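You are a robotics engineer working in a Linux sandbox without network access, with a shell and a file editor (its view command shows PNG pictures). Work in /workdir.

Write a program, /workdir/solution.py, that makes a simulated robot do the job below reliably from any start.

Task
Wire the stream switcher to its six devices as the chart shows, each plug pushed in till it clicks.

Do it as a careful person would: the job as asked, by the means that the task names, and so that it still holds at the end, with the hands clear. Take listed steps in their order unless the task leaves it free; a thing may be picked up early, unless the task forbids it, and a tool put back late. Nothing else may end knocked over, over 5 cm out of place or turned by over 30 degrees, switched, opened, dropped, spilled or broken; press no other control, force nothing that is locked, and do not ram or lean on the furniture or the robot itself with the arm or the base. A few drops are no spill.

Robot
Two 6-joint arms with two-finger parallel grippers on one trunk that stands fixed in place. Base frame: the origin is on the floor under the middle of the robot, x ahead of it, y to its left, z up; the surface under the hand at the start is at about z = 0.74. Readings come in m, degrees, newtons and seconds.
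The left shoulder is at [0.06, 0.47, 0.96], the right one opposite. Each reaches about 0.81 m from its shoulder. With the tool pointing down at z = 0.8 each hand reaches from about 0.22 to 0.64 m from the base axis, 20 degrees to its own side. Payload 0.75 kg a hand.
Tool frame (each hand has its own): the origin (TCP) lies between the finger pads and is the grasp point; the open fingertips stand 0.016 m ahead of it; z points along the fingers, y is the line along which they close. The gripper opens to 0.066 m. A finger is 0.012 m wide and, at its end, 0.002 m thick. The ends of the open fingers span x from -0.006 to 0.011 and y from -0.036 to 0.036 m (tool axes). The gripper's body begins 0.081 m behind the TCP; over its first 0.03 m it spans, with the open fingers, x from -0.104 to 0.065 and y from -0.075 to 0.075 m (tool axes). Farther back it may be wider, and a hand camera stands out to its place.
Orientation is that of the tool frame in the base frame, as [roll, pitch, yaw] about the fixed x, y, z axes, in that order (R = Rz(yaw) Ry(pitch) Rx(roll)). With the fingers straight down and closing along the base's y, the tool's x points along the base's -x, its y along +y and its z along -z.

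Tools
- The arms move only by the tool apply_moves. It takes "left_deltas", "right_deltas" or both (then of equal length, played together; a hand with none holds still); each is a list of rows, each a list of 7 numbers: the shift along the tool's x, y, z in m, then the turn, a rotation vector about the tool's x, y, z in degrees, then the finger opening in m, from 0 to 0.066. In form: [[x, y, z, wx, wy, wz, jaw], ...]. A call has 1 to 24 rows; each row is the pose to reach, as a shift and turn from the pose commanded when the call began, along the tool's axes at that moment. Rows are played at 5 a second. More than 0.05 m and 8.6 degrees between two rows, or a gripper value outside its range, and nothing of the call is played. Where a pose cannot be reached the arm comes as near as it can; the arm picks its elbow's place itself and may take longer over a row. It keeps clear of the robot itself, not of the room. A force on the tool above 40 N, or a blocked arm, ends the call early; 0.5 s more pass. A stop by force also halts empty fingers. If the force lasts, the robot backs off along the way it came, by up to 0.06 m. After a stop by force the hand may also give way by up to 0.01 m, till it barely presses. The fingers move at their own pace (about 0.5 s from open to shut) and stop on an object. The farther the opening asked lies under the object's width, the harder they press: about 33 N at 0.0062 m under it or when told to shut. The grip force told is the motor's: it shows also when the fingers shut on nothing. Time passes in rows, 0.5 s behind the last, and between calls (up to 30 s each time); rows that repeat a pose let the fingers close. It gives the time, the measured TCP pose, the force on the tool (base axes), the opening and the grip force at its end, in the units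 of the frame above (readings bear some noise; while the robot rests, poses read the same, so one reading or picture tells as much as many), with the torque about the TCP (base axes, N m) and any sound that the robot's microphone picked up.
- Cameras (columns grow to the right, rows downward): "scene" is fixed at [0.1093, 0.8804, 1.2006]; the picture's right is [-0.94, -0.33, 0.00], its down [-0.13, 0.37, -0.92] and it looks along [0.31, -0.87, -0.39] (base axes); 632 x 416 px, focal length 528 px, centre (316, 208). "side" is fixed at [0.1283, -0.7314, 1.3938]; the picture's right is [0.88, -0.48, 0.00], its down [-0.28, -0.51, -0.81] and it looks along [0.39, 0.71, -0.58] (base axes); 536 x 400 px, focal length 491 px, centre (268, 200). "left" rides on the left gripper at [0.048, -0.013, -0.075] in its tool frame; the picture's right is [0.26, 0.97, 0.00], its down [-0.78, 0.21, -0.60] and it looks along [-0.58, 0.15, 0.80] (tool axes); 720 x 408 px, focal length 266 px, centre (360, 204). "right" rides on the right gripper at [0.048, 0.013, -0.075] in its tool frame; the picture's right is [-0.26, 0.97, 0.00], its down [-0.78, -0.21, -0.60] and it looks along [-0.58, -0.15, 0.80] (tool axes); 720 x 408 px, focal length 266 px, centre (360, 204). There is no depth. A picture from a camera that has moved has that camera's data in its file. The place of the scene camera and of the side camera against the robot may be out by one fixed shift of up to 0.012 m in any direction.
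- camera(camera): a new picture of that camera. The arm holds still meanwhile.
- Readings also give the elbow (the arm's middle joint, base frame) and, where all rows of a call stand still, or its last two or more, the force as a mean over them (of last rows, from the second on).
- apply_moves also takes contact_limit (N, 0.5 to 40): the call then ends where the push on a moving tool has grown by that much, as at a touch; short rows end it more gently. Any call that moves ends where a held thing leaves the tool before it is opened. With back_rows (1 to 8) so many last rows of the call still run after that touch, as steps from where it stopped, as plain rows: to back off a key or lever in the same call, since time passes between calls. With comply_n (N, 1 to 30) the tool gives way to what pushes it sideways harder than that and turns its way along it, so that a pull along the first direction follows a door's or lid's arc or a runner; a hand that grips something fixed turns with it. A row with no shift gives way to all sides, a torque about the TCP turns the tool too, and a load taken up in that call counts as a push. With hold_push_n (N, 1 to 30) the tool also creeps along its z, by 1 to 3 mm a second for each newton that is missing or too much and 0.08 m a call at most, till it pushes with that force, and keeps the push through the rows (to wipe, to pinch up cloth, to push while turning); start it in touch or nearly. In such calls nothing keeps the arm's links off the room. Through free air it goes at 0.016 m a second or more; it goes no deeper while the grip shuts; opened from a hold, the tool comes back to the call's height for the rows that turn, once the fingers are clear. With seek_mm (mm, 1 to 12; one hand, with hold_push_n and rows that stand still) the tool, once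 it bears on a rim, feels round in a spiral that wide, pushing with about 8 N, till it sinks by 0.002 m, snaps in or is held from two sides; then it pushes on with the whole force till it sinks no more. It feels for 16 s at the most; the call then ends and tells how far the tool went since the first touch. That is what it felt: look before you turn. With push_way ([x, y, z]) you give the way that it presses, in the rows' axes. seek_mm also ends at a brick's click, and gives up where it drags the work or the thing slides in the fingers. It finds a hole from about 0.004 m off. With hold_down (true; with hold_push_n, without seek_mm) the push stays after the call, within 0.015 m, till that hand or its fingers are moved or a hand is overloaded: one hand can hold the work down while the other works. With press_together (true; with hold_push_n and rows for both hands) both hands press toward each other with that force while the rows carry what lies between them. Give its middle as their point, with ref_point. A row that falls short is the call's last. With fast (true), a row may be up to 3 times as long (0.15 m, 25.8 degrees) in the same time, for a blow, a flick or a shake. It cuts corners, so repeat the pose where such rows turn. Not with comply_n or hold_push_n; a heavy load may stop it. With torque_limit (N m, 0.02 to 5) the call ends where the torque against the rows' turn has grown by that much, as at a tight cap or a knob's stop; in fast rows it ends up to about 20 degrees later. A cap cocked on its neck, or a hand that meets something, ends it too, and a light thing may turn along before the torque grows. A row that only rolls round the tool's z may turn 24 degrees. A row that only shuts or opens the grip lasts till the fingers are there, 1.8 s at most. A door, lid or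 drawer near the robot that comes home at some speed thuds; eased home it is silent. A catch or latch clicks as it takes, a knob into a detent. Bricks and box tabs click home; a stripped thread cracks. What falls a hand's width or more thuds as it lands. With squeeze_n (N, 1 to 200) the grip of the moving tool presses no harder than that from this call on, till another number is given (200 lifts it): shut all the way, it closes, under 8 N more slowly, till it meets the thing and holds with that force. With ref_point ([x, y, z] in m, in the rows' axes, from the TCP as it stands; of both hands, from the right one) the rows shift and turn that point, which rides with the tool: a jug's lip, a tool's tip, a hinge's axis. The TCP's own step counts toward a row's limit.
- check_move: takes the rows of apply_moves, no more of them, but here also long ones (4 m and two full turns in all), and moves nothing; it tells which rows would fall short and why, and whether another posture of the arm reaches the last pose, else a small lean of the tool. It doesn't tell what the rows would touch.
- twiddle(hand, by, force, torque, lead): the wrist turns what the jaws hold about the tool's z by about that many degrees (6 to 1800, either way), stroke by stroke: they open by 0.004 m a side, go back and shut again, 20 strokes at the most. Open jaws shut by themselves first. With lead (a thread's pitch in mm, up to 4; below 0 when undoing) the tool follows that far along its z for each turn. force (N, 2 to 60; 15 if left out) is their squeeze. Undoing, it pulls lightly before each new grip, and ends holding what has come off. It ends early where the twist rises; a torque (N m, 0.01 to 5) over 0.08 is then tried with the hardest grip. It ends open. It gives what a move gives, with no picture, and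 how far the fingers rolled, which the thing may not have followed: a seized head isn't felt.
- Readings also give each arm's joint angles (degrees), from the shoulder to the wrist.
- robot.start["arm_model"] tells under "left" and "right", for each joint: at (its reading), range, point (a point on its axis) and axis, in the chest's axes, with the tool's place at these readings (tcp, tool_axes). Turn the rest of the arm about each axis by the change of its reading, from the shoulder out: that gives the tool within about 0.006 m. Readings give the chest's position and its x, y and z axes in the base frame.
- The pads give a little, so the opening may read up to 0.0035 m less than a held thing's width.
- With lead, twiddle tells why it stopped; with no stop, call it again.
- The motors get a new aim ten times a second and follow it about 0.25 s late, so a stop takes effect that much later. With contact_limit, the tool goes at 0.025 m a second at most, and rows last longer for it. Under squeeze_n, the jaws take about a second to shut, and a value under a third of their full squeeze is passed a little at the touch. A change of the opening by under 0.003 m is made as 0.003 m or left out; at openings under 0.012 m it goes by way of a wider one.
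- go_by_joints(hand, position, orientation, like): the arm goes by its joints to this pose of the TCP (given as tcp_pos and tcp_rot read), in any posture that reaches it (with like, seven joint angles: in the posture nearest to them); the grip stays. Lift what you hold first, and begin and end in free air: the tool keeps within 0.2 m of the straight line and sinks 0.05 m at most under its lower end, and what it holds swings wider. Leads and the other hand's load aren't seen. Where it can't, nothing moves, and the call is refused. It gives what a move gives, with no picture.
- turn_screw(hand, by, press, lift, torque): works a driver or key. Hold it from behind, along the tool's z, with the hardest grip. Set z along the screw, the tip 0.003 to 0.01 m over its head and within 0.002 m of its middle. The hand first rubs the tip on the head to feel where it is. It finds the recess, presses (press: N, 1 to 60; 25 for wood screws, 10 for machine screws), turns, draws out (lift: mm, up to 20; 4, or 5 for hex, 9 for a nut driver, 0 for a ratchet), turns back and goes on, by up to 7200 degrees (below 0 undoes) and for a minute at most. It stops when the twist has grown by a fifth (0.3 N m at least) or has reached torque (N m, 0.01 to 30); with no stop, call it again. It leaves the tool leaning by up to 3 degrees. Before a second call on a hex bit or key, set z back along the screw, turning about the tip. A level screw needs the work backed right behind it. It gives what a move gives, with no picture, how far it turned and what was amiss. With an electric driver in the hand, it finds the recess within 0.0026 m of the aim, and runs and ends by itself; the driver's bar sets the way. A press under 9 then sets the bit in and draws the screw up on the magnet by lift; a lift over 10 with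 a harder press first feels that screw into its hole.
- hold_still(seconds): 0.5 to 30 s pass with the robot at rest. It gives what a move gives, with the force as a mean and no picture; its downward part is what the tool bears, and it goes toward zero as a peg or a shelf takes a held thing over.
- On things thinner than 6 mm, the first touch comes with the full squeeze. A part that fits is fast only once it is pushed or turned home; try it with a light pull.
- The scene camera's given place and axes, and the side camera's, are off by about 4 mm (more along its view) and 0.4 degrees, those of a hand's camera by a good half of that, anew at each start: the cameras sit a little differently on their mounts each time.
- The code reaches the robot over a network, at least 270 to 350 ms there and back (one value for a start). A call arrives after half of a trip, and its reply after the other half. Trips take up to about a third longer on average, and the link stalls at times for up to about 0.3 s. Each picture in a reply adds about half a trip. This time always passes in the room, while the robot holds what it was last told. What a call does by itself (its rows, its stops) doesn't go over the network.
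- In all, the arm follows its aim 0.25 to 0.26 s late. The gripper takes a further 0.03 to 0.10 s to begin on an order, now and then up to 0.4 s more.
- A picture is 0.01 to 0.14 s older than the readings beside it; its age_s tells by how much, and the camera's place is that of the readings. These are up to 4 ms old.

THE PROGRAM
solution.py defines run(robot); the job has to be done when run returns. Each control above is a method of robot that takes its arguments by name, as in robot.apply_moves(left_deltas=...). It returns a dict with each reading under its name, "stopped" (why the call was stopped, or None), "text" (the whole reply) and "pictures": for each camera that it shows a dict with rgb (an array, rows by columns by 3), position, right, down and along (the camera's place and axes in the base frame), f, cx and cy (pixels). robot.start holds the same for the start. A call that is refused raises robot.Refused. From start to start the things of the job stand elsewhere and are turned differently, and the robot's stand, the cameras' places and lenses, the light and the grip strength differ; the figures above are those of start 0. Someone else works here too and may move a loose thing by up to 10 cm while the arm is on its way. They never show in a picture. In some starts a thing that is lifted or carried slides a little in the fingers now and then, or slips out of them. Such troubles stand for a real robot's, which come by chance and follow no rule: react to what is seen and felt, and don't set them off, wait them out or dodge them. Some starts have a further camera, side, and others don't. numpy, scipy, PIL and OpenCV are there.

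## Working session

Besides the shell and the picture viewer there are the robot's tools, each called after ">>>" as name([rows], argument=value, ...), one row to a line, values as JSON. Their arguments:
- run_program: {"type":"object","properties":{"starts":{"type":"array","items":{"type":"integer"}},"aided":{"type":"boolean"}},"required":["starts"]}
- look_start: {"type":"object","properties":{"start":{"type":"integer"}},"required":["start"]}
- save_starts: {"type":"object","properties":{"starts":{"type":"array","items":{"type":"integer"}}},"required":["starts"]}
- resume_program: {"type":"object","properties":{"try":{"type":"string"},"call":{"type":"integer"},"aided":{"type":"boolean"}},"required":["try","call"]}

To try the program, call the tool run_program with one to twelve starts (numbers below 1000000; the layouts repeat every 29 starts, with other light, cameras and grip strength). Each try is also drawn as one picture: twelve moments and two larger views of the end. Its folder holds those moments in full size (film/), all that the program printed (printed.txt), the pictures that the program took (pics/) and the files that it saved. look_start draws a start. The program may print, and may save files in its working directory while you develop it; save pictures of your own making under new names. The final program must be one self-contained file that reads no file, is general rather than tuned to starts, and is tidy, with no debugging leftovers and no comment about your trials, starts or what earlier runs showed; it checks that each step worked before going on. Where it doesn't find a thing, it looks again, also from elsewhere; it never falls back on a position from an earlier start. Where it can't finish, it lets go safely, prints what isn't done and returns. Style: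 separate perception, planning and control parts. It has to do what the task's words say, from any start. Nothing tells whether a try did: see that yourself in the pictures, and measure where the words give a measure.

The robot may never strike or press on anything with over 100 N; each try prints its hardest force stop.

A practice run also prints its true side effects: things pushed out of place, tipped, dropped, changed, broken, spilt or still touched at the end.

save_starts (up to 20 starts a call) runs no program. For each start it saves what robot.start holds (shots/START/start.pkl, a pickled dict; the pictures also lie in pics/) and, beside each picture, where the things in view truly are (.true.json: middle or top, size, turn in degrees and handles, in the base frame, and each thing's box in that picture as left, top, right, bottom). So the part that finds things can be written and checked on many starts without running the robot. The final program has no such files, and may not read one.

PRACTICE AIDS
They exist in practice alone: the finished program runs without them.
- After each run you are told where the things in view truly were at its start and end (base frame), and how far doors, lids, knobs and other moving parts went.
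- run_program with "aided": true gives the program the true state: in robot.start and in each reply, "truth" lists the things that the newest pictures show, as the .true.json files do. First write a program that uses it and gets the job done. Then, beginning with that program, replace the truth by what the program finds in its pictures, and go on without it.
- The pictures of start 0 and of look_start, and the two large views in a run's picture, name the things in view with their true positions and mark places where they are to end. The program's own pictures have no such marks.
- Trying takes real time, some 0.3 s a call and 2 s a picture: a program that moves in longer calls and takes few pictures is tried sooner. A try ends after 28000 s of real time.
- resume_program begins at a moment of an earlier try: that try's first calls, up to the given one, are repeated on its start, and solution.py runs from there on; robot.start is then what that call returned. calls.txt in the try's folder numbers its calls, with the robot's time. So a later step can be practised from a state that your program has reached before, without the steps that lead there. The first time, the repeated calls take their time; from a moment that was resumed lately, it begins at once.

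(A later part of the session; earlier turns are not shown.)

```bash
cd /workdir; cat src/p1*.py src/p2*.py src/p3*.py
```

```text
"""Wire the stream switcher to its six devices.

Parts: geometry, what the things look like, perception, planning, control, the job.
Poses are 4 x 4 frames in the base frame; lengths are in metres, angles in radians.
"""
from collections import Counter, namedtuple
from contextlib import suppress
from copy import deepcopy
from functools import partial
from itertools import combinations, permutations, product

import cv2
import numpy as np
from scipy.spatial.transform import Rotation

HANDS = ("left", "right")
SIDE = {"left": 1, "right": -1}
MM = 0.001
DEG = np.pi / 180


# ---------------------------------------------------------------- geometry

def frame(position=(0, 0, 0), turn=(0, 0, 0)):
    """Frame at a position, turned by a rotation vector."""
    pose = np.eye(4)
    pose[:3, :3] = cv2.Rodrigues(np.array(turn, float))[0]
    pose[:3, 3] = position
    return pose


def twist(step):
    return frame(step[:3], step[3:6])


def untwist(pose):
    return np.r_[pose[:3, 3], Rotation.from_matrix(pose[:3, :3]).as_rotvec()]


def inverse(pose):
    back = np.eye(4)
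    back[:3, :3] = pose[:3, :3].T
    back[:3, 3] = -pose[:3, 3] @ pose[:3, :3]
    return back


def place(pose, points):
    return np.asarray(points) @ pose[:3, :3].T + pose[:3, 3]


def level(position, heading):
    """Upright frame whose x points along a heading."""
    return frame(position, (0, 0, heading))


def heading_of(pose):
    return np.arctan2(pose[1, 0], pose[0, 0])


def leaning(lean):
    """Tool turned so that its fingers point down and lean toward +x, with its camera behind."""
    return frame(turn=(0, np.pi - lean, 0))


def length(vectors):
    return np.linalg.norm(vectors, axis=-1)


def between(start, end, pace):
    """Poses on the straight way from one pose to another, a pace or 7 degrees apart at most."""
    step = untwist(inverse(start) @ end)
    count = int(max(length(step[:3]) / pace, length(step[3:]) / (7 * DEG))) + 1
    return [start @ twist(step * (k + 1) / count) for k in range(count)]


def toward(start, end, distance):
    """The pose that lies a distance along the way from one pose to another."""
    step = untwist(inverse(start) @ end)
    return start @ twist(step * min(1, distance / (length(step[:3]) + 0.1 * length(step[3:]) + 1e-9)))


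def raised(pose, height):
    return frame((0, 0, height)) @ pose


class Chain:
    """Kinematics of one arm, from the model that the robot gives."""

    USUAL = np.radians([0, 20, 70, 0, 60, 0])

    def __init__(self, start, hand):
        model = start["arm_model"][hand]
        chest = np.eye(4)
        chest[:3, :3] = np.transpose(start["chest axes"])
        chest[:3, 3] = start["chest position"]
        self.moving = [j for j, (low, high) in enumerate(model["range"]) if high > low]
        self.rest = np.radians(model["at"])[self.moving]
        self.low, self.high = np.radians(model["range"])[self.moving].T
        axes = np.array(model["axis"])[self.moving] @ chest[:3, :3].T
        self.axes = axes / length(axes)[:, None]
        self.points = place(chest, model["point"])[self.moving]
        turn = Rotation.from_matrix(np.transpose(model["tool_axes"])).as_rotvec()
        self.tool = chest @ frame(model["tcp"], turn)
        self.senses = np.sign(self.jacobian(self.USUAL)[1][5])

    def links(self, joints):
        poses = [np.eye(4)]
        for axis, point, angle in zip(self.axes, self.points, joints - self.rest):
            hinge = frame(turn=axis * angle)
            hinge[:3, 3] = point - hinge[:3, :3] @ point
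            poses.append(poses[-1] @ hinge)
        return np.array(poses[1:])

    def forward(self, joints):
        return self.links(joints)[-1] @ self.tool

    def jacobian(self, joints):
        """The tool's pose, and its shift and turn per turn of each joint."""
        links = self.links(joints)
        pose = links[-1] @ self.tool
        axes = np.einsum("jab,jb->ja", links[:, :3, :3], self.axes)
        points = np.einsum("jab,jb->ja", links[:, :3, :3], self.points) + links[:, :3, 3]
        return pose, np.c_[np.cross(axes, pose[:3, 3] - points), axes].T

    def posture(self, pose):
        """Joint angles of the usual posture, swung and rolled toward a pose."""
        swing = np.arctan2(*(pose[:2, 3] - self.points[0, :2])[::-1])
        roll = np.arctan2(-pose[0, 1], pose[1, 1]) - swing
        return self.USUAL + self.senses * [swing, 0, 0, 0, 0, roll]

    def solve(self, goal, joints, rounds=25):
        """Joint angles near the given ones that reach a pose, and by how much they miss it."""
        scale = np.array([1, 1, 1, 0.2, 0.2, 0.2])
        for _ in range(rounds):
            pose, jacobian = self.jacobian(joints)
            turn = cv2.Rodrigues(goal[:3, :3] @ pose[:3, :3].T)[0].ravel()
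            miss = np.r_[goal[:3, 3] - pose[:3, 3], turn] * scale
            if length(miss) < 2e-5:
                break
            jacobian = jacobian * scale[:, None]
            step = np.linalg.solve(jacobian.T @ jacobian + 1e-5 * np.eye(6), jacobian.T @ miss)
            joints = joints + step * min(1, 0.4 / (abs(step).max() + 1e-12))
        return joints, length(miss)

    def blend(self, angles, pose):
        """The joint angles that agree best with the rounded readings of the joints and of the tool."""
        joints = angles[self.moving]
        at, jacobian = self.jacobian(joints)
        weights = np.repeat([DEG / MM, 1], 3)
        miss = np.r_[pose[:3, 3] - at[:3, 3], cv2.Rodrigues(pose[:3, :3] @ at[:3, :3].T)[0].ravel()] * weights
        jacobian = jacobian * weights[:, None]
        return joints + np.linalg.solve(jacobian.T @ jacobian + np.eye(6), jacobian.T @ miss)

    def slack(self, joints):
        """How far the tightest joint is from its limit."""
        return np.minimum(joints - self.low, self.high - joints).min()


# ---------------------------------------------------------------- what the things look like
# A box's frame lies in the middle of its socket plate, a plug's frame in the front face of its
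# body; x is the way that a plug goes in, z is up. Sizes here are in millimetres.

TABLE = 0.74
SOCKET_HEIGHT = TABLE + 23 * MM
PLATE_HEIGHT = 32.6
ROUTER_FRONT = 33.3
PORT_PITCH = 42

Lead = namedtuple("Lead", "device port socket body tip")
CHART = {
    "yellow": Lead("router", 0, (13.0, 8.9), (34, 16, 13), (13, 11.7, 8)),
    "red": Lead("camera", 1, (15.1, 5.65), (34, 20, 12), (9, 14, 4.5)),
    "purple": Lead("mic", 2, (7.13,), (34, 14, 14), (30, 6.3)),
    "white": Lead("monitor", 3, (15.1, 5.65), (34, 20, 12), (9, 14, 4.5)),
    "blue": Lead("speaker", 4, (4.17,), (34, 12, 12), (14, 3.5)),
    "green": Lead("power", 5, (6.24,), (34, 13, 13), (9.5, 5.5)),
}
BODY, BOOT, CORD, CORD_WIDTH = 34, 10, 405, 6
HUES = {"yellow": (46, 0.72), "red": (2, 0.68), "purple": (268, 0.52), "blue": (222, 0.63), "green": (126, 0.51)}
PLATE_WIDTH = {"switcher": 252, "router": 84, "camera": 77.6, "mic": 67.3,
               "monitor": 104.2, "speaker": 72.3, "power": 63.9}
CASINGS = {"speaker": "blue", "power": "green"}
BOXES = tuple(PLATE_WIDTH)
SOCKETS = [(box, colour) for colour, lead in CHART.items() for box in ("switcher", lead.device)]

# One finger as convex pieces in the tool frame, with y counted outward from its pad.
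FINGER = [MM * np.array(piece) for piece in (
    [(8.4, 0.1, 16), (8.1, 1.8, 16.5), (-1.5, 0, 15.6), (-2.5, 2, 17),
     (17.6, 3.5, -40.5), (19.4, 25.4, -39), (-22.8, 5.8, -44), (-28.5, 22, -42)],
    [(27, 5, -45), (28, 23, -46), (28, 27, -51), (25, 28, -56), (19, 28, -59), (0, 6, -50), (0, 28, -50)],
    [(19, 28, -58), (19, 6, -58), (19, 28, -70), (19, 6, -70), (-22, 6, -44), (-22, 28, -70), (-22, 8, -70)])]


def finger_pieces(jaw):
    return [(piece + [0, jaw / 2, 0]) * [1, side, 1] for piece in FINGER for side in (1, -1)]


def section(size, x=0.0, y=0.0):
    """Rim of a rectangle (width, height) or a circle (diameter,) that stands across the x axis."""
    if len(size) == 1:
        angles = np.arange(24) * np.pi / 12
        rim = np.c_[np.cos(angles), np.sin(angles)] * size[0] / 2
    else:
        across = np.linspace(-0.5, 0.5, 2 + int(size[0] / 20))
        rim = np.array(list(product(across, (-0.5, 0.5)))) * size
    return MM * np.c_[np.full(len(rim), x), rim + [y, 0]]


def rounded_block(size, radius):
    """Points on a block with round edges that reaches back from x = 0."""
    ways = np.array([way for way in product((0, 1), repeat=3) if any(way)], float)
    corner = np.array(size) / 2 - radius + radius * ways / length(ways)[:, None]
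    return MM * (np.vstack([corner * signs for signs in product((1, -1), repeat=3)]) - [size[0] / 2, 0, 0])


def socket_offsets(box):
    """Sideways place (mm) of each lead's socket on a box."""
    if box == "switcher":
        return {colour: (2.5 - lead.port) * PORT_PITCH for colour, lead in CHART.items()}
    return {colour: 0.0 for colour, lead in CHART.items() if lead.device == box}


def socket_area(colour):
    size = np.array(CHART[colour].socket) * MM
    return size.prod() if len(size) == 2 else np.pi / 4 * size[0] ** 2


def plug_pieces(colour):
    """Body, boot and tip of a plug."""
    lead = CHART[colour]
    return (rounded_block(lead.body, 2),
            np.vstack([section((8.7,), -BODY), section((6.2,), -BODY - BOOT)]),
            np.vstack([section(lead.tip[1:]), section(lead.tip[1:], lead.tip[0] - 1),
                       section(np.subtract(lead.tip[1:], 1.2), lead.tip[0])]))


def tip_length(colour):
    return CHART[colour].tip[0] * MM


def body_width(colour):
    return CHART[colour].body[1] * MM


# ---------------------------------------------------------------- perception: pictures and edges

Edges = namedtuple("Edges", "points pixels normals expected")


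def sample(image, pixels):
    maps = np.asarray(pixels, np.float32) - 0.5
    return cv2.remap(image, maps[..., 0], maps[..., 1], cv2.INTER_LINEAR, borderMode=cv2.BORDER_REPLICATE)


def disc(size):
    return cv2.getStructuringElement(cv2.MORPH_ELLIPSE, (size, size))


class Sight:
    """One picture of a hand's camera, with the readings that go with it."""

    def __init__(self, hand, picture, joints, jaw):
        self.hand, self.joints, self.jaw = hand, joints, jaw
        self.rgb = picture["rgb"].astype(np.float32)
        self.grey = self.rgb.mean(2)
        self.focal, self.centre = picture["f"], np.array([picture["cx"], picture["cy"]])
        axes = np.c_[picture["right"], picture["down"], picture["along"]]
        self.read_pose = frame(picture["position"], Rotation.from_matrix(axes).as_rotvec())
        self.hidden = np.zeros(self.grey.shape, np.uint8)
        brightest = self.rgb.max(2)
        neutral = self.rgb[(brightest > 45) & (self.rgb.min(2) > 0.72 * brightest)]
        balance = np.median(neutral / neutral.mean(1, keepdims=True), 0) if len(neutral) > 500 else 1
        smooth = cv2.GaussianBlur(self.rgb / balance, (0, 0), 0.6)
        self.hue, saturation, self.value = cv2.split(cv2.cvtColor(smooth, cv2.COLOR_RGB2HSV))
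        self.chroma = saturation * self.value
        self.tints = {}

    def strength(self, colour, brightness):
        if colour not in self.tints:
            hue, saturation = HUES[colour]
            apart = abs((self.hue - hue + 180) % 360 - 180)
            self.tints[colour] = np.clip((24 - apart) / 10, 0, 1) * self.chroma / saturation
        return self.tints[colour] / (brightness + 10)

    def likeness(self, colour):
        """How much each pixel has a lead's colour, from 0 to 1; for white, how much it lacks colour."""
        if colour not in HUES:
            return np.clip(2.5 - 10 * self.chroma / (self.value + 10), 0, 1)
        return np.clip(1.6 * self.strength(colour, self.value) - 0.4, 0, 1)

    def other_leads(self, colour):
        """Mask of what has the colour of another lead."""
        coloured = np.max([self.likeness(other) for other in HUES if other != colour], 0) > 0.6
        return cv2.dilate(cv2.erode(np.uint8(coloured), disc(2)), disc(5))

    def tone(self, colour):
        """A picture in which a lead of that colour is brighter than what is round it."""
        if colour not in HUES:
            return self.grey
        return 40 + 100 * self.strength(colour, cv2.GaussianBlur(self.value, (0, 0), 4))

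    def project(self, points):
        """Pixels of points given in the camera's frame."""
        return points[..., :2] / np.maximum(points[..., 2:], 1e-3) * self.focal + self.centre

    def rays(self, pixels):
        return np.c_[(pixels - self.centre) / self.focal, np.ones(len(pixels))]

    def cover(self, pieces, pose, margin):
        """Mask of the convex pieces of a thing at a pose in the camera's frame."""
        mask = np.zeros_like(self.hidden)
        for piece in pieces:
            points = place(pose, piece)
            points = points[points[:, 2] > 0.005]
            if len(points) > 2:
                corners = np.round(self.project(points) - 0.5).astype(np.int32)
                cv2.fillConvexPoly(mask, cv2.convexHull(corners), 1)
        return cv2.dilate(mask, disc(2 * margin + 1))

    def shows(self, pixels, hidden):
        height, width = self.grey.shape
        inside = ((pixels > 3) & (pixels < [width - 3, height - 3])).all(-1)
        columns, rows = np.moveaxis(np.clip(pixels, 0, [width - 1, height - 1]).astype(int), -1, 0)
        return inside & (hidden[rows, columns] == 0)

    def outline(self, piece, pose, spacing=3.0):
        """Points along the silhouette of a convex piece, with their pixels and outward normals."""
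        points = place(pose, piece)
        ahead = points[:, 2] > 0.02
        if ahead.sum() < 3:
            return np.zeros((0, 3)), np.zeros((0, 2)), np.zeros((0, 2))
        pixels = self.project(points[ahead])
        ring = cv2.convexHull(pixels.astype(np.float32), returnPoints=False).ravel()
        ring = np.r_[ring, ring[0]]
        sides = np.diff(pixels[ring], axis=0)
        ends = np.r_[0, np.cumsum(length(sides) + 1e-9)]
        count = max(10, int(ends[-1] / spacing))
        along = (np.arange(count) + 0.5) * ends[-1] / count
        outward = np.c_[sides[:, 1], -sides[:, 0]] / np.diff(ends)[:, None]
        near = min(1.5, ends[-1] / 16)
        before, here, after = (outward[np.searchsorted(ends[1:-1], (along + d) % ends[-1])]
                               for d in (-near, 0, near))
        smooth = (before * after).sum(1) > 0.3
        points = np.stack([np.interp(along, ends, axis) for axis in piece[ahead][ring].T], 1)[smooth]
        return points, self.project(place(pose, points)), here[smooth]

    def edges(self, image, outline, hidden, reach, sign=1):
        """Steps from bright to dark (sign -1: dark to bright, 0: either) across an outline, within reach of it."""
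        seen = self.shows(outline[1], hidden)
        points, pixels, normals = (part[seen] for part in outline)
        if not len(points):
            return Edges(points, pixels, normals, 0)
        offsets = np.arange(-reach - 1, reach + 1.01, 0.25)
        lines = pixels[:, None] + offsets[:, None] * normals[:, None]
        sideways = normals[:, None, ::-1] * [-1, 1]
        profile = sum(sample(image, lines + k * sideways) for k in (-1, 0, 1)) / 3
        drop, offsets = profile[:, :-8] - profile[:, 8:], offsets[4:-4]
        drop = sign * drop if sign else abs(drop)
        best = np.arange(len(drop)), np.argmax(drop * np.exp(-0.5 * (offsets / reach) ** 2), 1)
        weight = np.maximum(drop - 0.6 * drop[best][:, None], 0) * (abs(offsets - offsets[best[1], None]) < 1.6)
        offset = (weight * offsets).sum(1) / (weight.sum(1) + 1e-9)
        contrast = drop[best] / (2 * profile[:, 4:-4][best] + 10)
        good = (contrast > 0.035) & (abs(offset) < reach - 0.3)
        return Edges(points[good], (pixels + offset[:, None] * normals)[good], normals[good], len(points))

    def misses(self, edges, pose):
        return ((self.project(place(pose, edges.points)) - edges.pixels) * edges.normals).sum(1)

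    def agreement(self, edges, pose):
        """Number of edge points that a pose explains."""
        return int((abs(self.misses(edges, pose)) < 0.9).sum())

    def dark_spots(self):
        """Middles and areas (pixels) of small dark patches on an even ground: possible sockets."""
        grey = cv2.GaussianBlur(self.grey, (0, 0), 0.6)
        ground = cv2.morphologyEx(grey, cv2.MORPH_CLOSE, disc(25))
        spots = []
        for share in (0.8, 0.68, 0.55):
            count, labels, stats, middles = cv2.connectedComponentsWithStats(np.uint8(grey < share * ground))
            for label in np.flatnonzero(self.shows(middles, self.hidden) & (stats[:, 4] >= 3) & (stats[:, 4] < 900)):
                x, y, width, height, _ = stats[label]
                middle = middles[label] + 0.5
                if min(x, y) < 3 or any(length(middle - spot[:2]) < 3 for spot in spots):
                    continue
                window = np.s_[y - 3:y + height + 3, x - 3:x + width + 3]
                patch, spot = grey[window], np.uint8(labels[window] == label)
                inner, outer = (cv2.dilate(spot, np.ones((size, size), np.uint8)) > 0 for size in (3, 7))
                low, usual, high = np.percentile(patch[outer & ~inner], [10, 50, 90])
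                if low > 0.8 * usual and high < 1.25 * usual and usual > 20 and patch[spot > 0].min() < 0.7 * usual:
                    spots.append(np.r_[middle, np.clip((usual - patch[inner]) / (0.7 * usual), 0, 1).sum()])
        return np.reshape(spots, (-1, 3))


def join(parts):
    return Edges(*(np.vstack(column) for column in list(zip(*parts))[:3]), sum(part.expected for part in parts))


Estimate = namedtuple("Estimate", "value spread")


def fit_edges(sight, prior, poses_of, edges_of, reaches, start=None, free=None):
    """Robust fit of a state to a picture.

    poses_of(state) gives the poses of some things in the camera's frame, edges_of(poses, reach)
    the edges found for each. Returns the new estimate and, for each thing, the number of edge
    points that it explains and the number that should be in view.
    """
    state = np.array(prior.value if start is None else start, float)
    stiffness = np.linalg.inv(prior.spread)
    for reach in reaches:
        found = edges_of(poses_of(state), reach)

        def misses(trial):
            return np.concatenate([sight.misses(*pair) for pair in zip(found, poses_of(trial))])

        miss = misses(state)
        slope = np.zeros((len(miss), len(state)))
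        for index in range(len(state)) if free is None else free:
            nudged = state.copy()
            nudged[index] += 1e-6
            slope[:, index] = (misses(nudged) - miss) / 1e-6
        for _ in range(3):
            weight = 1 / (1 + (4 * miss / reach) ** 2) / 0.6 ** 2
            information = slope.T @ (slope * weight[:, None]) + stiffness
            step = -np.linalg.solve(information, slope.T @ (weight * miss) + stiffness @ (state - prior.value))
            state, miss = state + step, miss + slope @ step
    tally = [(sight.agreement(edges, pose), edges.expected) for edges, pose in zip(found, poses_of(state))]
    return Estimate(state, np.linalg.inv(information)), tally
```

```bash
cd /workdir; cat src/p4*.py
```

```text
# ---------------------------------------------------------------- perception: arms and boxes

class Survey:
    """Running estimate of how each arm's readings err and of where the boxes stand.

    For each arm: an offset for every joint, the camera's misplacement on the hand, and a small
    rest that holds only near the present pose. For each box: x, y and heading.
    """

    ARM_SPREAD = np.r_[[1.2 * DEG] * 3, [3 * DEG] * 3, [2.5 * MM] * 3, [0.3 * DEG] * 3,
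                       [0.6 * MM] * 3, [0.2 * DEG] * 3]
    UNKNOWN = np.array([0.1, 0.1, 6 * DEG])

    def __init__(self, chains, mounts):
        self.chains, self.mounts = chains, mounts
        self.index = {hand: np.arange(18) + 18 * k for k, hand in enumerate(HANDS)}
        self.index.update({box: np.arange(3) + 36 + 3 * k for k, box in enumerate(BOXES)})
        spread = np.r_[self.ARM_SPREAD, self.ARM_SPREAD, np.tile(self.UNKNOWN, len(BOXES)), 2 * MM]
        self.estimate = Estimate(np.zeros(len(spread)), np.diag(spread ** 2))
        self.known, self.locked, self.filled = [], set(), set()
        self.last_joints = {}

    def part(self, name, state=None):
        return (self.estimate.value if state is None else state)[self.index[name]]

    def correction(self, hand, joints, state=None):
        """The frames before and behind a read tool pose that make it the true one."""
        state = self.estimate.value if state is None else state
        errors, chain = self.part(hand, state), self.chains[hand]
        before = chain.forward(joints + errors[:6]) @ inverse(chain.forward(joints))
        before[2, 3] += state[-1]
        return before, twist(errors[12:])

    def tool(self, hand, joints, read_pose, state=None):
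        before, behind = self.correction(hand, joints, state)
        return before @ read_pose @ behind

    def joints_for(self, hand, goal, near):
        """The joint readings at which the tool truly is at a goal, and by how much they miss it."""
        errors = self.part(hand)
        goal = frame((0, 0, -self.estimate.value[-1])) @ goal @ inverse(twist(errors[12:]))
        joints, miss = self.chains[hand].solve(goal, near + errors[:6])
        return joints - errors[:6], miss

    def mount(self, hand, state=None):
        return twist(self.part(hand, state)[6:12]) @ self.mounts[hand]

    def tool_in(self, sight, state=None):
        return self.tool(sight.hand, sight.joints, sight.read_pose @ inverse(self.mounts[sight.hand]), state)

    def camera(self, sight, state=None):
        return self.tool_in(sight, state) @ self.mount(sight.hand, state)

    def box(self, box, state=None):
        x, y, heading = self.part(box, state)
        return level((x, y, SOCKET_HEIGHT), heading)

    def socket(self, box, colour):
        return self.box(box) @ frame((0, socket_offsets(box)[colour] * MM, 0))

    def fronts(self, ys):
        """How far ahead the row of boxes begins, at some sideways places."""
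        fronts = np.full(np.shape(ys), self.part("switcher")[0] + 0.03)
        for box in self.known:
            x, y, heading = self.part(box)
            beside = abs(ys - y) < PLATE_WIDTH[box] * MM / 2 + 0.012
            fronts = np.where(beside, np.minimum(fronts, x - (ys - y) * heading), fronts)
        return fronts

    def loosened(self, box, spread, pose=None):
        """The estimate with more doubt about a box, which may also be given a new pose."""
        value, doubt = self.estimate.value.copy(), self.estimate.spread.copy()
        doubt[self.index[box], self.index[box]] += np.square(spread)
        if pose is not None:
            value[self.index[box]] = pose
        return Estimate(value, doubt)

    def filled_mask(self, sight):
        """Mask of the plugs that are in their sockets."""
        pieces = [place(self.socket(box, colour), piece) for box, colour in self.filled
                  for piece in plug_pieces(colour)[:2]]
        return sight.cover(pieces, inverse(self.camera(sight)), 4)

    def begin(self, sight):
        """Mask the fingers in a new picture and let the arm's local error fade with its travel."""
        travel = abs(sight.joints - self.last_joints.get(sight.hand, sight.joints)).max()
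        self.last_joints[sight.hand] = sight.joints
        keep, local = np.exp(-0.15 - travel / (25 * DEG)), self.index[sight.hand][12:]
        value, spread = self.estimate
        value[local] *= keep
        spread[local] *= keep
        spread[:, local] *= keep
        spread[local, local] += (1 - keep ** 2) * self.ARM_SPREAD[12:] ** 2
        sight.hidden = sight.cover(finger_pieces(sight.jaw), inverse(self.mount(sight.hand)), 3)

    def fit_fingers(self, sight):
        """Find where the camera sits on its hand from the outline of the open, empty fingers."""
        pieces = finger_pieces(sight.jaw)

        def edges_of(poses, reach):
            hidden = sight.cover(pieces[2:], poses[0], 8)
            outlines = [sight.outline(piece, poses[0], 5) for piece in pieces[:2]]
            return [join([sight.edges(sight.grey, [part[outline[0][:, 2] > -0.015] for part in outline],
                                      hidden, reach, -1) for outline in outlines])]

        estimate, [(good, expected)] = fit_edges(
            sight, self.estimate, lambda state: [inverse(self.mount(sight.hand, state))], edges_of,
            (16, 10, 6, 3, 2), free=self.index[sight.hand][6:12])
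        if good > 0.7 * expected:
            self.estimate = estimate
        return good > 0.7 * expected

    def spots(self, sight):
        """Possible sockets as rows of x, y, area and pixel."""
        spots, camera = sight.dark_spots(), self.camera(sight)
        rays = sight.rays(spots[:, :2]) @ camera[:3, :3].T
        spots, rays = spots[rays[:, 2] < -0.15], rays[rays[:, 2] < -0.15]
        depth = (SOCKET_HEIGHT - camera[2, 3]) / rays[:, 2]
        area = spots[:, 2] * (depth / sight.focal) ** 2 / abs(rays[:, 0])
        return np.c_[camera[:2, 3] + depth[:, None] * rays[:, :2], area, spots[:, :2]]

    def fit_boxes(self, sight, boxes, prior, reaches, edges_of=None, start=None):
        def poses_of(state):
            world = inverse(self.camera(sight, state))
            return [world @ self.box(box, state) for box in boxes]

        def plate_edges(poses, reach):
            return [box_edges(sight, box, pose, reach) for box, pose in zip(boxes, poses)]

        free = np.r_[np.concatenate([self.index[name] for name in [sight.hand, *boxes]]), -1]
        return fit_edges(sight, prior, poses_of, edges_of or plate_edges, reaches, start, free)

    def lock(self, sight):
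        """First fix of an arm, on the switcher's row of sockets."""
        spots = self.spots(sight)
        for pose, pairs in switcher_guesses(spots)[:4]:
            prior = self.estimate if self.known else self.loosened("switcher", np.zeros(3), pose)
            points = np.repeat([(0, socket_offsets("switcher")[colour] * MM, 0) for colour in pairs], 2, 0)
            pixels = np.repeat(spots[list(pairs.values()), 3:], 2, 0)
            marks = Edges(points, pixels, np.tile(np.eye(2), (len(pairs), 1)), len(points))
            rough, _ = self.fit_boxes(sight, ["switcher"], prior, (200, 30, 8), lambda poses, reach: [marks])
            fine, [(good, expected)] = self.fit_boxes(sight, ["switcher"], prior, (6, 4, 2.5, 2), start=rough.value)
            if good > 70 and good > 0.75 * expected:
                self.estimate, self.known = fine, self.known or ["switcher"]
                self.locked.add(sight.hand)
                return True
        return False

    def tally(self, sight, box, state=None):
        """Edge points found and expected on a box's sockets, on its plate's long edges and on its two ends."""
        pose = inverse(self.camera(sight, state)) @ self.box(box, state)
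        (plate, sign), *sockets = box_outlines(sight, box, pose)
        ends = np.trunc(1.001 * plate[0][:, 1] / (PLATE_WIDTH[box] * MM / 2))
        found = [join([sight.edges(sight.grey, outline, sight.hidden, 2, -1) for outline, _ in sockets])]
        found += [sight.edges(sight.grey, [part[ends == end] for part in plate], sight.hidden, 2, sign)
                  for end in (0, 1, -1)]
        return np.array([(sight.agreement(edges, pose), edges.expected) for edges in found]).T

    def share(self, sight, box, state=None):
        """How well a box fits a picture, from 0 to 1; its many long edges do not outweigh the rest."""
        good, expected = self.tally(sight, box, state)
        weights = np.minimum(expected, (20, 25, 7, 7))
        return weights @ (good / np.maximum(expected, 1)) / max(weights.sum(), 7)

    def update(self, sight):
        """Refine everything from the known boxes in a picture; returns how well each one fits."""
        counts = {box: self.tally(sight, box)[1].sum() for box in self.known}
        boxes = [box for box in self.known if counts[box] >= 8]
        shares = {}
        while boxes:
            estimate, _ = self.fit_boxes(sight, boxes, self.estimate, (6, 3, 2))
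            shares.update({box: self.share(sight, box, estimate.value) for box in boxes})
            worst = min(boxes, key=shares.get)
            if shares[worst] > 0.8:
                self.estimate = estimate
                break
            boxes.remove(worst)
        for box in shares:
            if shares[box] < 0.88 and counts[box] >= 20:
                shares[box] = self.refind(sight, box, max(0.9, shares[box] + 0.1)) or shares[box]
        return shares

    def follow(self, sight, box, moves, spread, least=0.55):
        """Find a box that may have made one of some moves (x, y, heading); returns how well it fits, or 0."""
        best = least, None
        for move in moves:
            prior = self.loosened(box, spread, self.part(box) + move)
            estimate, [(good, _)] = self.fit_boxes(sight, [box], prior, (7, 4, 2.5, 2))
            share = self.share(sight, box, estimate.value) * (good >= 7)
            if share > best[0] + 0.05 * (best[1] is not None):
                best = share, estimate
            if share > 0.95:
                break
        if best[1] is None:
            return 0
        self.estimate = best[1]
        return best[0]

    def refind(self, sight, box, least):
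        """Look for a box round its last place, and wherever a dark spot could be one of its sockets."""
        moves = [(x * MM, y * MM, 0) for x, y in product((0, 9, -9, 18), (0, 5, -5, 11, -11))]
        others = [self.socket(other, colour)[:2, 3] for other, colour in SOCKETS if other in set(self.known) - {box}]
        for colour, (x, y, area, *_) in product(socket_offsets(box), self.spots(sight)):
            if abs(np.log(area / socket_area(colour))) < 0.6 and all(length(other - (x, y)) > 0.012 for other in others):
                moves += self.moves_to(box, colour, x, y, (self.part(box)[2], *np.radians([0, 10, -10, 20, -20])))
        return self.follow(sight, box, moves, (3 * MM, 3 * MM, 4 * DEG), least)

    def moves_to(self, box, colour, x, y, headings):
        """The moves by which a box could have brought one of its sockets to a place."""
        middle = (0, -socket_offsets(box)[colour] * MM, 0)
        moves = [np.r_[place(level((x, y, 0), heading), middle)[:2], heading] - self.part(box) for heading in headings]
        return [move for move in moves if length(move[:2]) < 0.115 and (box != "switcher" or abs(move[1]) < 0.035)]

    def discover(self, sight, boxes):
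        """Look for devices by their socket, plate and casing, anywhere along the switcher's row."""
        spots = self.spots(sight)
        for box in boxes:
            colour, = socket_offsets(box)
            row = self.part("switcher")
            taken = [(self.box(other)[1, 3], PLATE_WIDTH[other] * MM / 2) for other in self.known]
            best = 0.8, None
            for x, y, area, *_ in spots:
                if abs(x - row[0]) > 0.13 or abs(np.log(area / socket_area(colour))) > 0.6:
                    continue
                if any(abs(y - middle) < half for middle, half in taken):
                    continue
                estimate, _ = self.fit_boxes(sight, [box], self.loosened(box, self.UNKNOWN, (x, y, 0)), (5, 3, 2))
                good, expected = self.tally(sight, box, estimate.value)[:, :2 if box == "router" else 4]
                if has_casing(sight, box, inverse(self.camera(sight, estimate.value)) @ self.box(box, estimate.value)):
                    best = max(best, ((good / np.maximum(expected, 3)).min(), estimate), key=lambda entry: entry[0])
            if best[1] is not None:
                self.estimate = best[1]
                self.known.append(box)


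def box_outlines(sight, box, pose):
    """Outlines of a box's plate and sockets, each with the sign of its edge."""
    if box == "router":
        rim = sight.outline(section((PLATE_WIDTH[box], ROUTER_FRONT)), pose, 5)
        top = (rim[0][:, 2] > 0) & (abs(rim[0][:, 1]) < 0.45 * PLATE_WIDTH[box] * MM)
        outlines = [([part[top] for part in rim], -1)]
    else:
        outlines = [(sight.outline(section((PLATE_WIDTH[box], PLATE_HEIGHT)), pose, 4), 1)]
    for colour, offset in socket_offsets(box).items():
        outlines.append((sight.outline(section(CHART[colour].socket, -0.3, offset), pose, 2.5), -1))
    return outlines


def has_casing(sight, box, pose):
    """Whether the casing over a plate is seen to have a device's colour."""
    top = MM * np.array(list(product((3, 6, 9), range(-25, 26, 2), [PLATE_HEIGHT / 2 + 3])))
    pixels = sight.project(place(pose, top))
    pixels = pixels[sight.shows(pixels, sight.hidden)]
    return len(pixels) > 25 and all((sample(sight.likeness(colour), pixels[None]).mean() > 0.03) == (owner == box)
                                    for owner, colour in CASINGS.items())


def box_edges(sight, box, pose, reach):
    return join([sight.edges(sight.grey, outline, sight.hidden, reach, sign)
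                 for outline, sign in box_outlines(sight, box, pose)])


def switcher_guesses(spots):
    """Ways in which dark spots could be the switcher's sockets, best first: (pose, spot of each lead)."""
    colours = sorted(CHART, key=lambda colour: CHART[colour].port)
    areas = np.array([socket_area(colour) for colour in colours])
    pitch, guesses = PORT_PITCH * MM, {}
    for first, second, gap in product(spots, spots, range(2, 6)):
        step = (second[:2] - first[:2]) / gap
        if not (0.7 * pitch < -step[1] < 1.5 * pitch and abs(step[0]) < 0.3 * abs(step[1])):
            continue
        for port in range(6 - gap):
            places = first[:2] + np.outer(np.arange(6) - port, step)
            sizes = np.log(spots[:, 2] / (areas[:, None] * (step @ step) / pitch ** 2))
            match = np.exp(-0.5 * ((length(places[:, None] - spots[:, :2]) / 0.005) ** 2 + (sizes / 0.6) ** 2))
            pairs = {colour: row.argmax() for colour, row in zip(colours, match) if row.max() > 0.2}
            if len(pairs) >= 4:
                pose = np.r_[places.mean(0), np.arctan2(step[0], -step[1])]
                guesses[tuple(pairs.items())] = match.max(1).sum(), pose, pairs
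    return [guess[1:] for guess in sorted(guesses.values(), key=lambda guess: -guess[0])]
```

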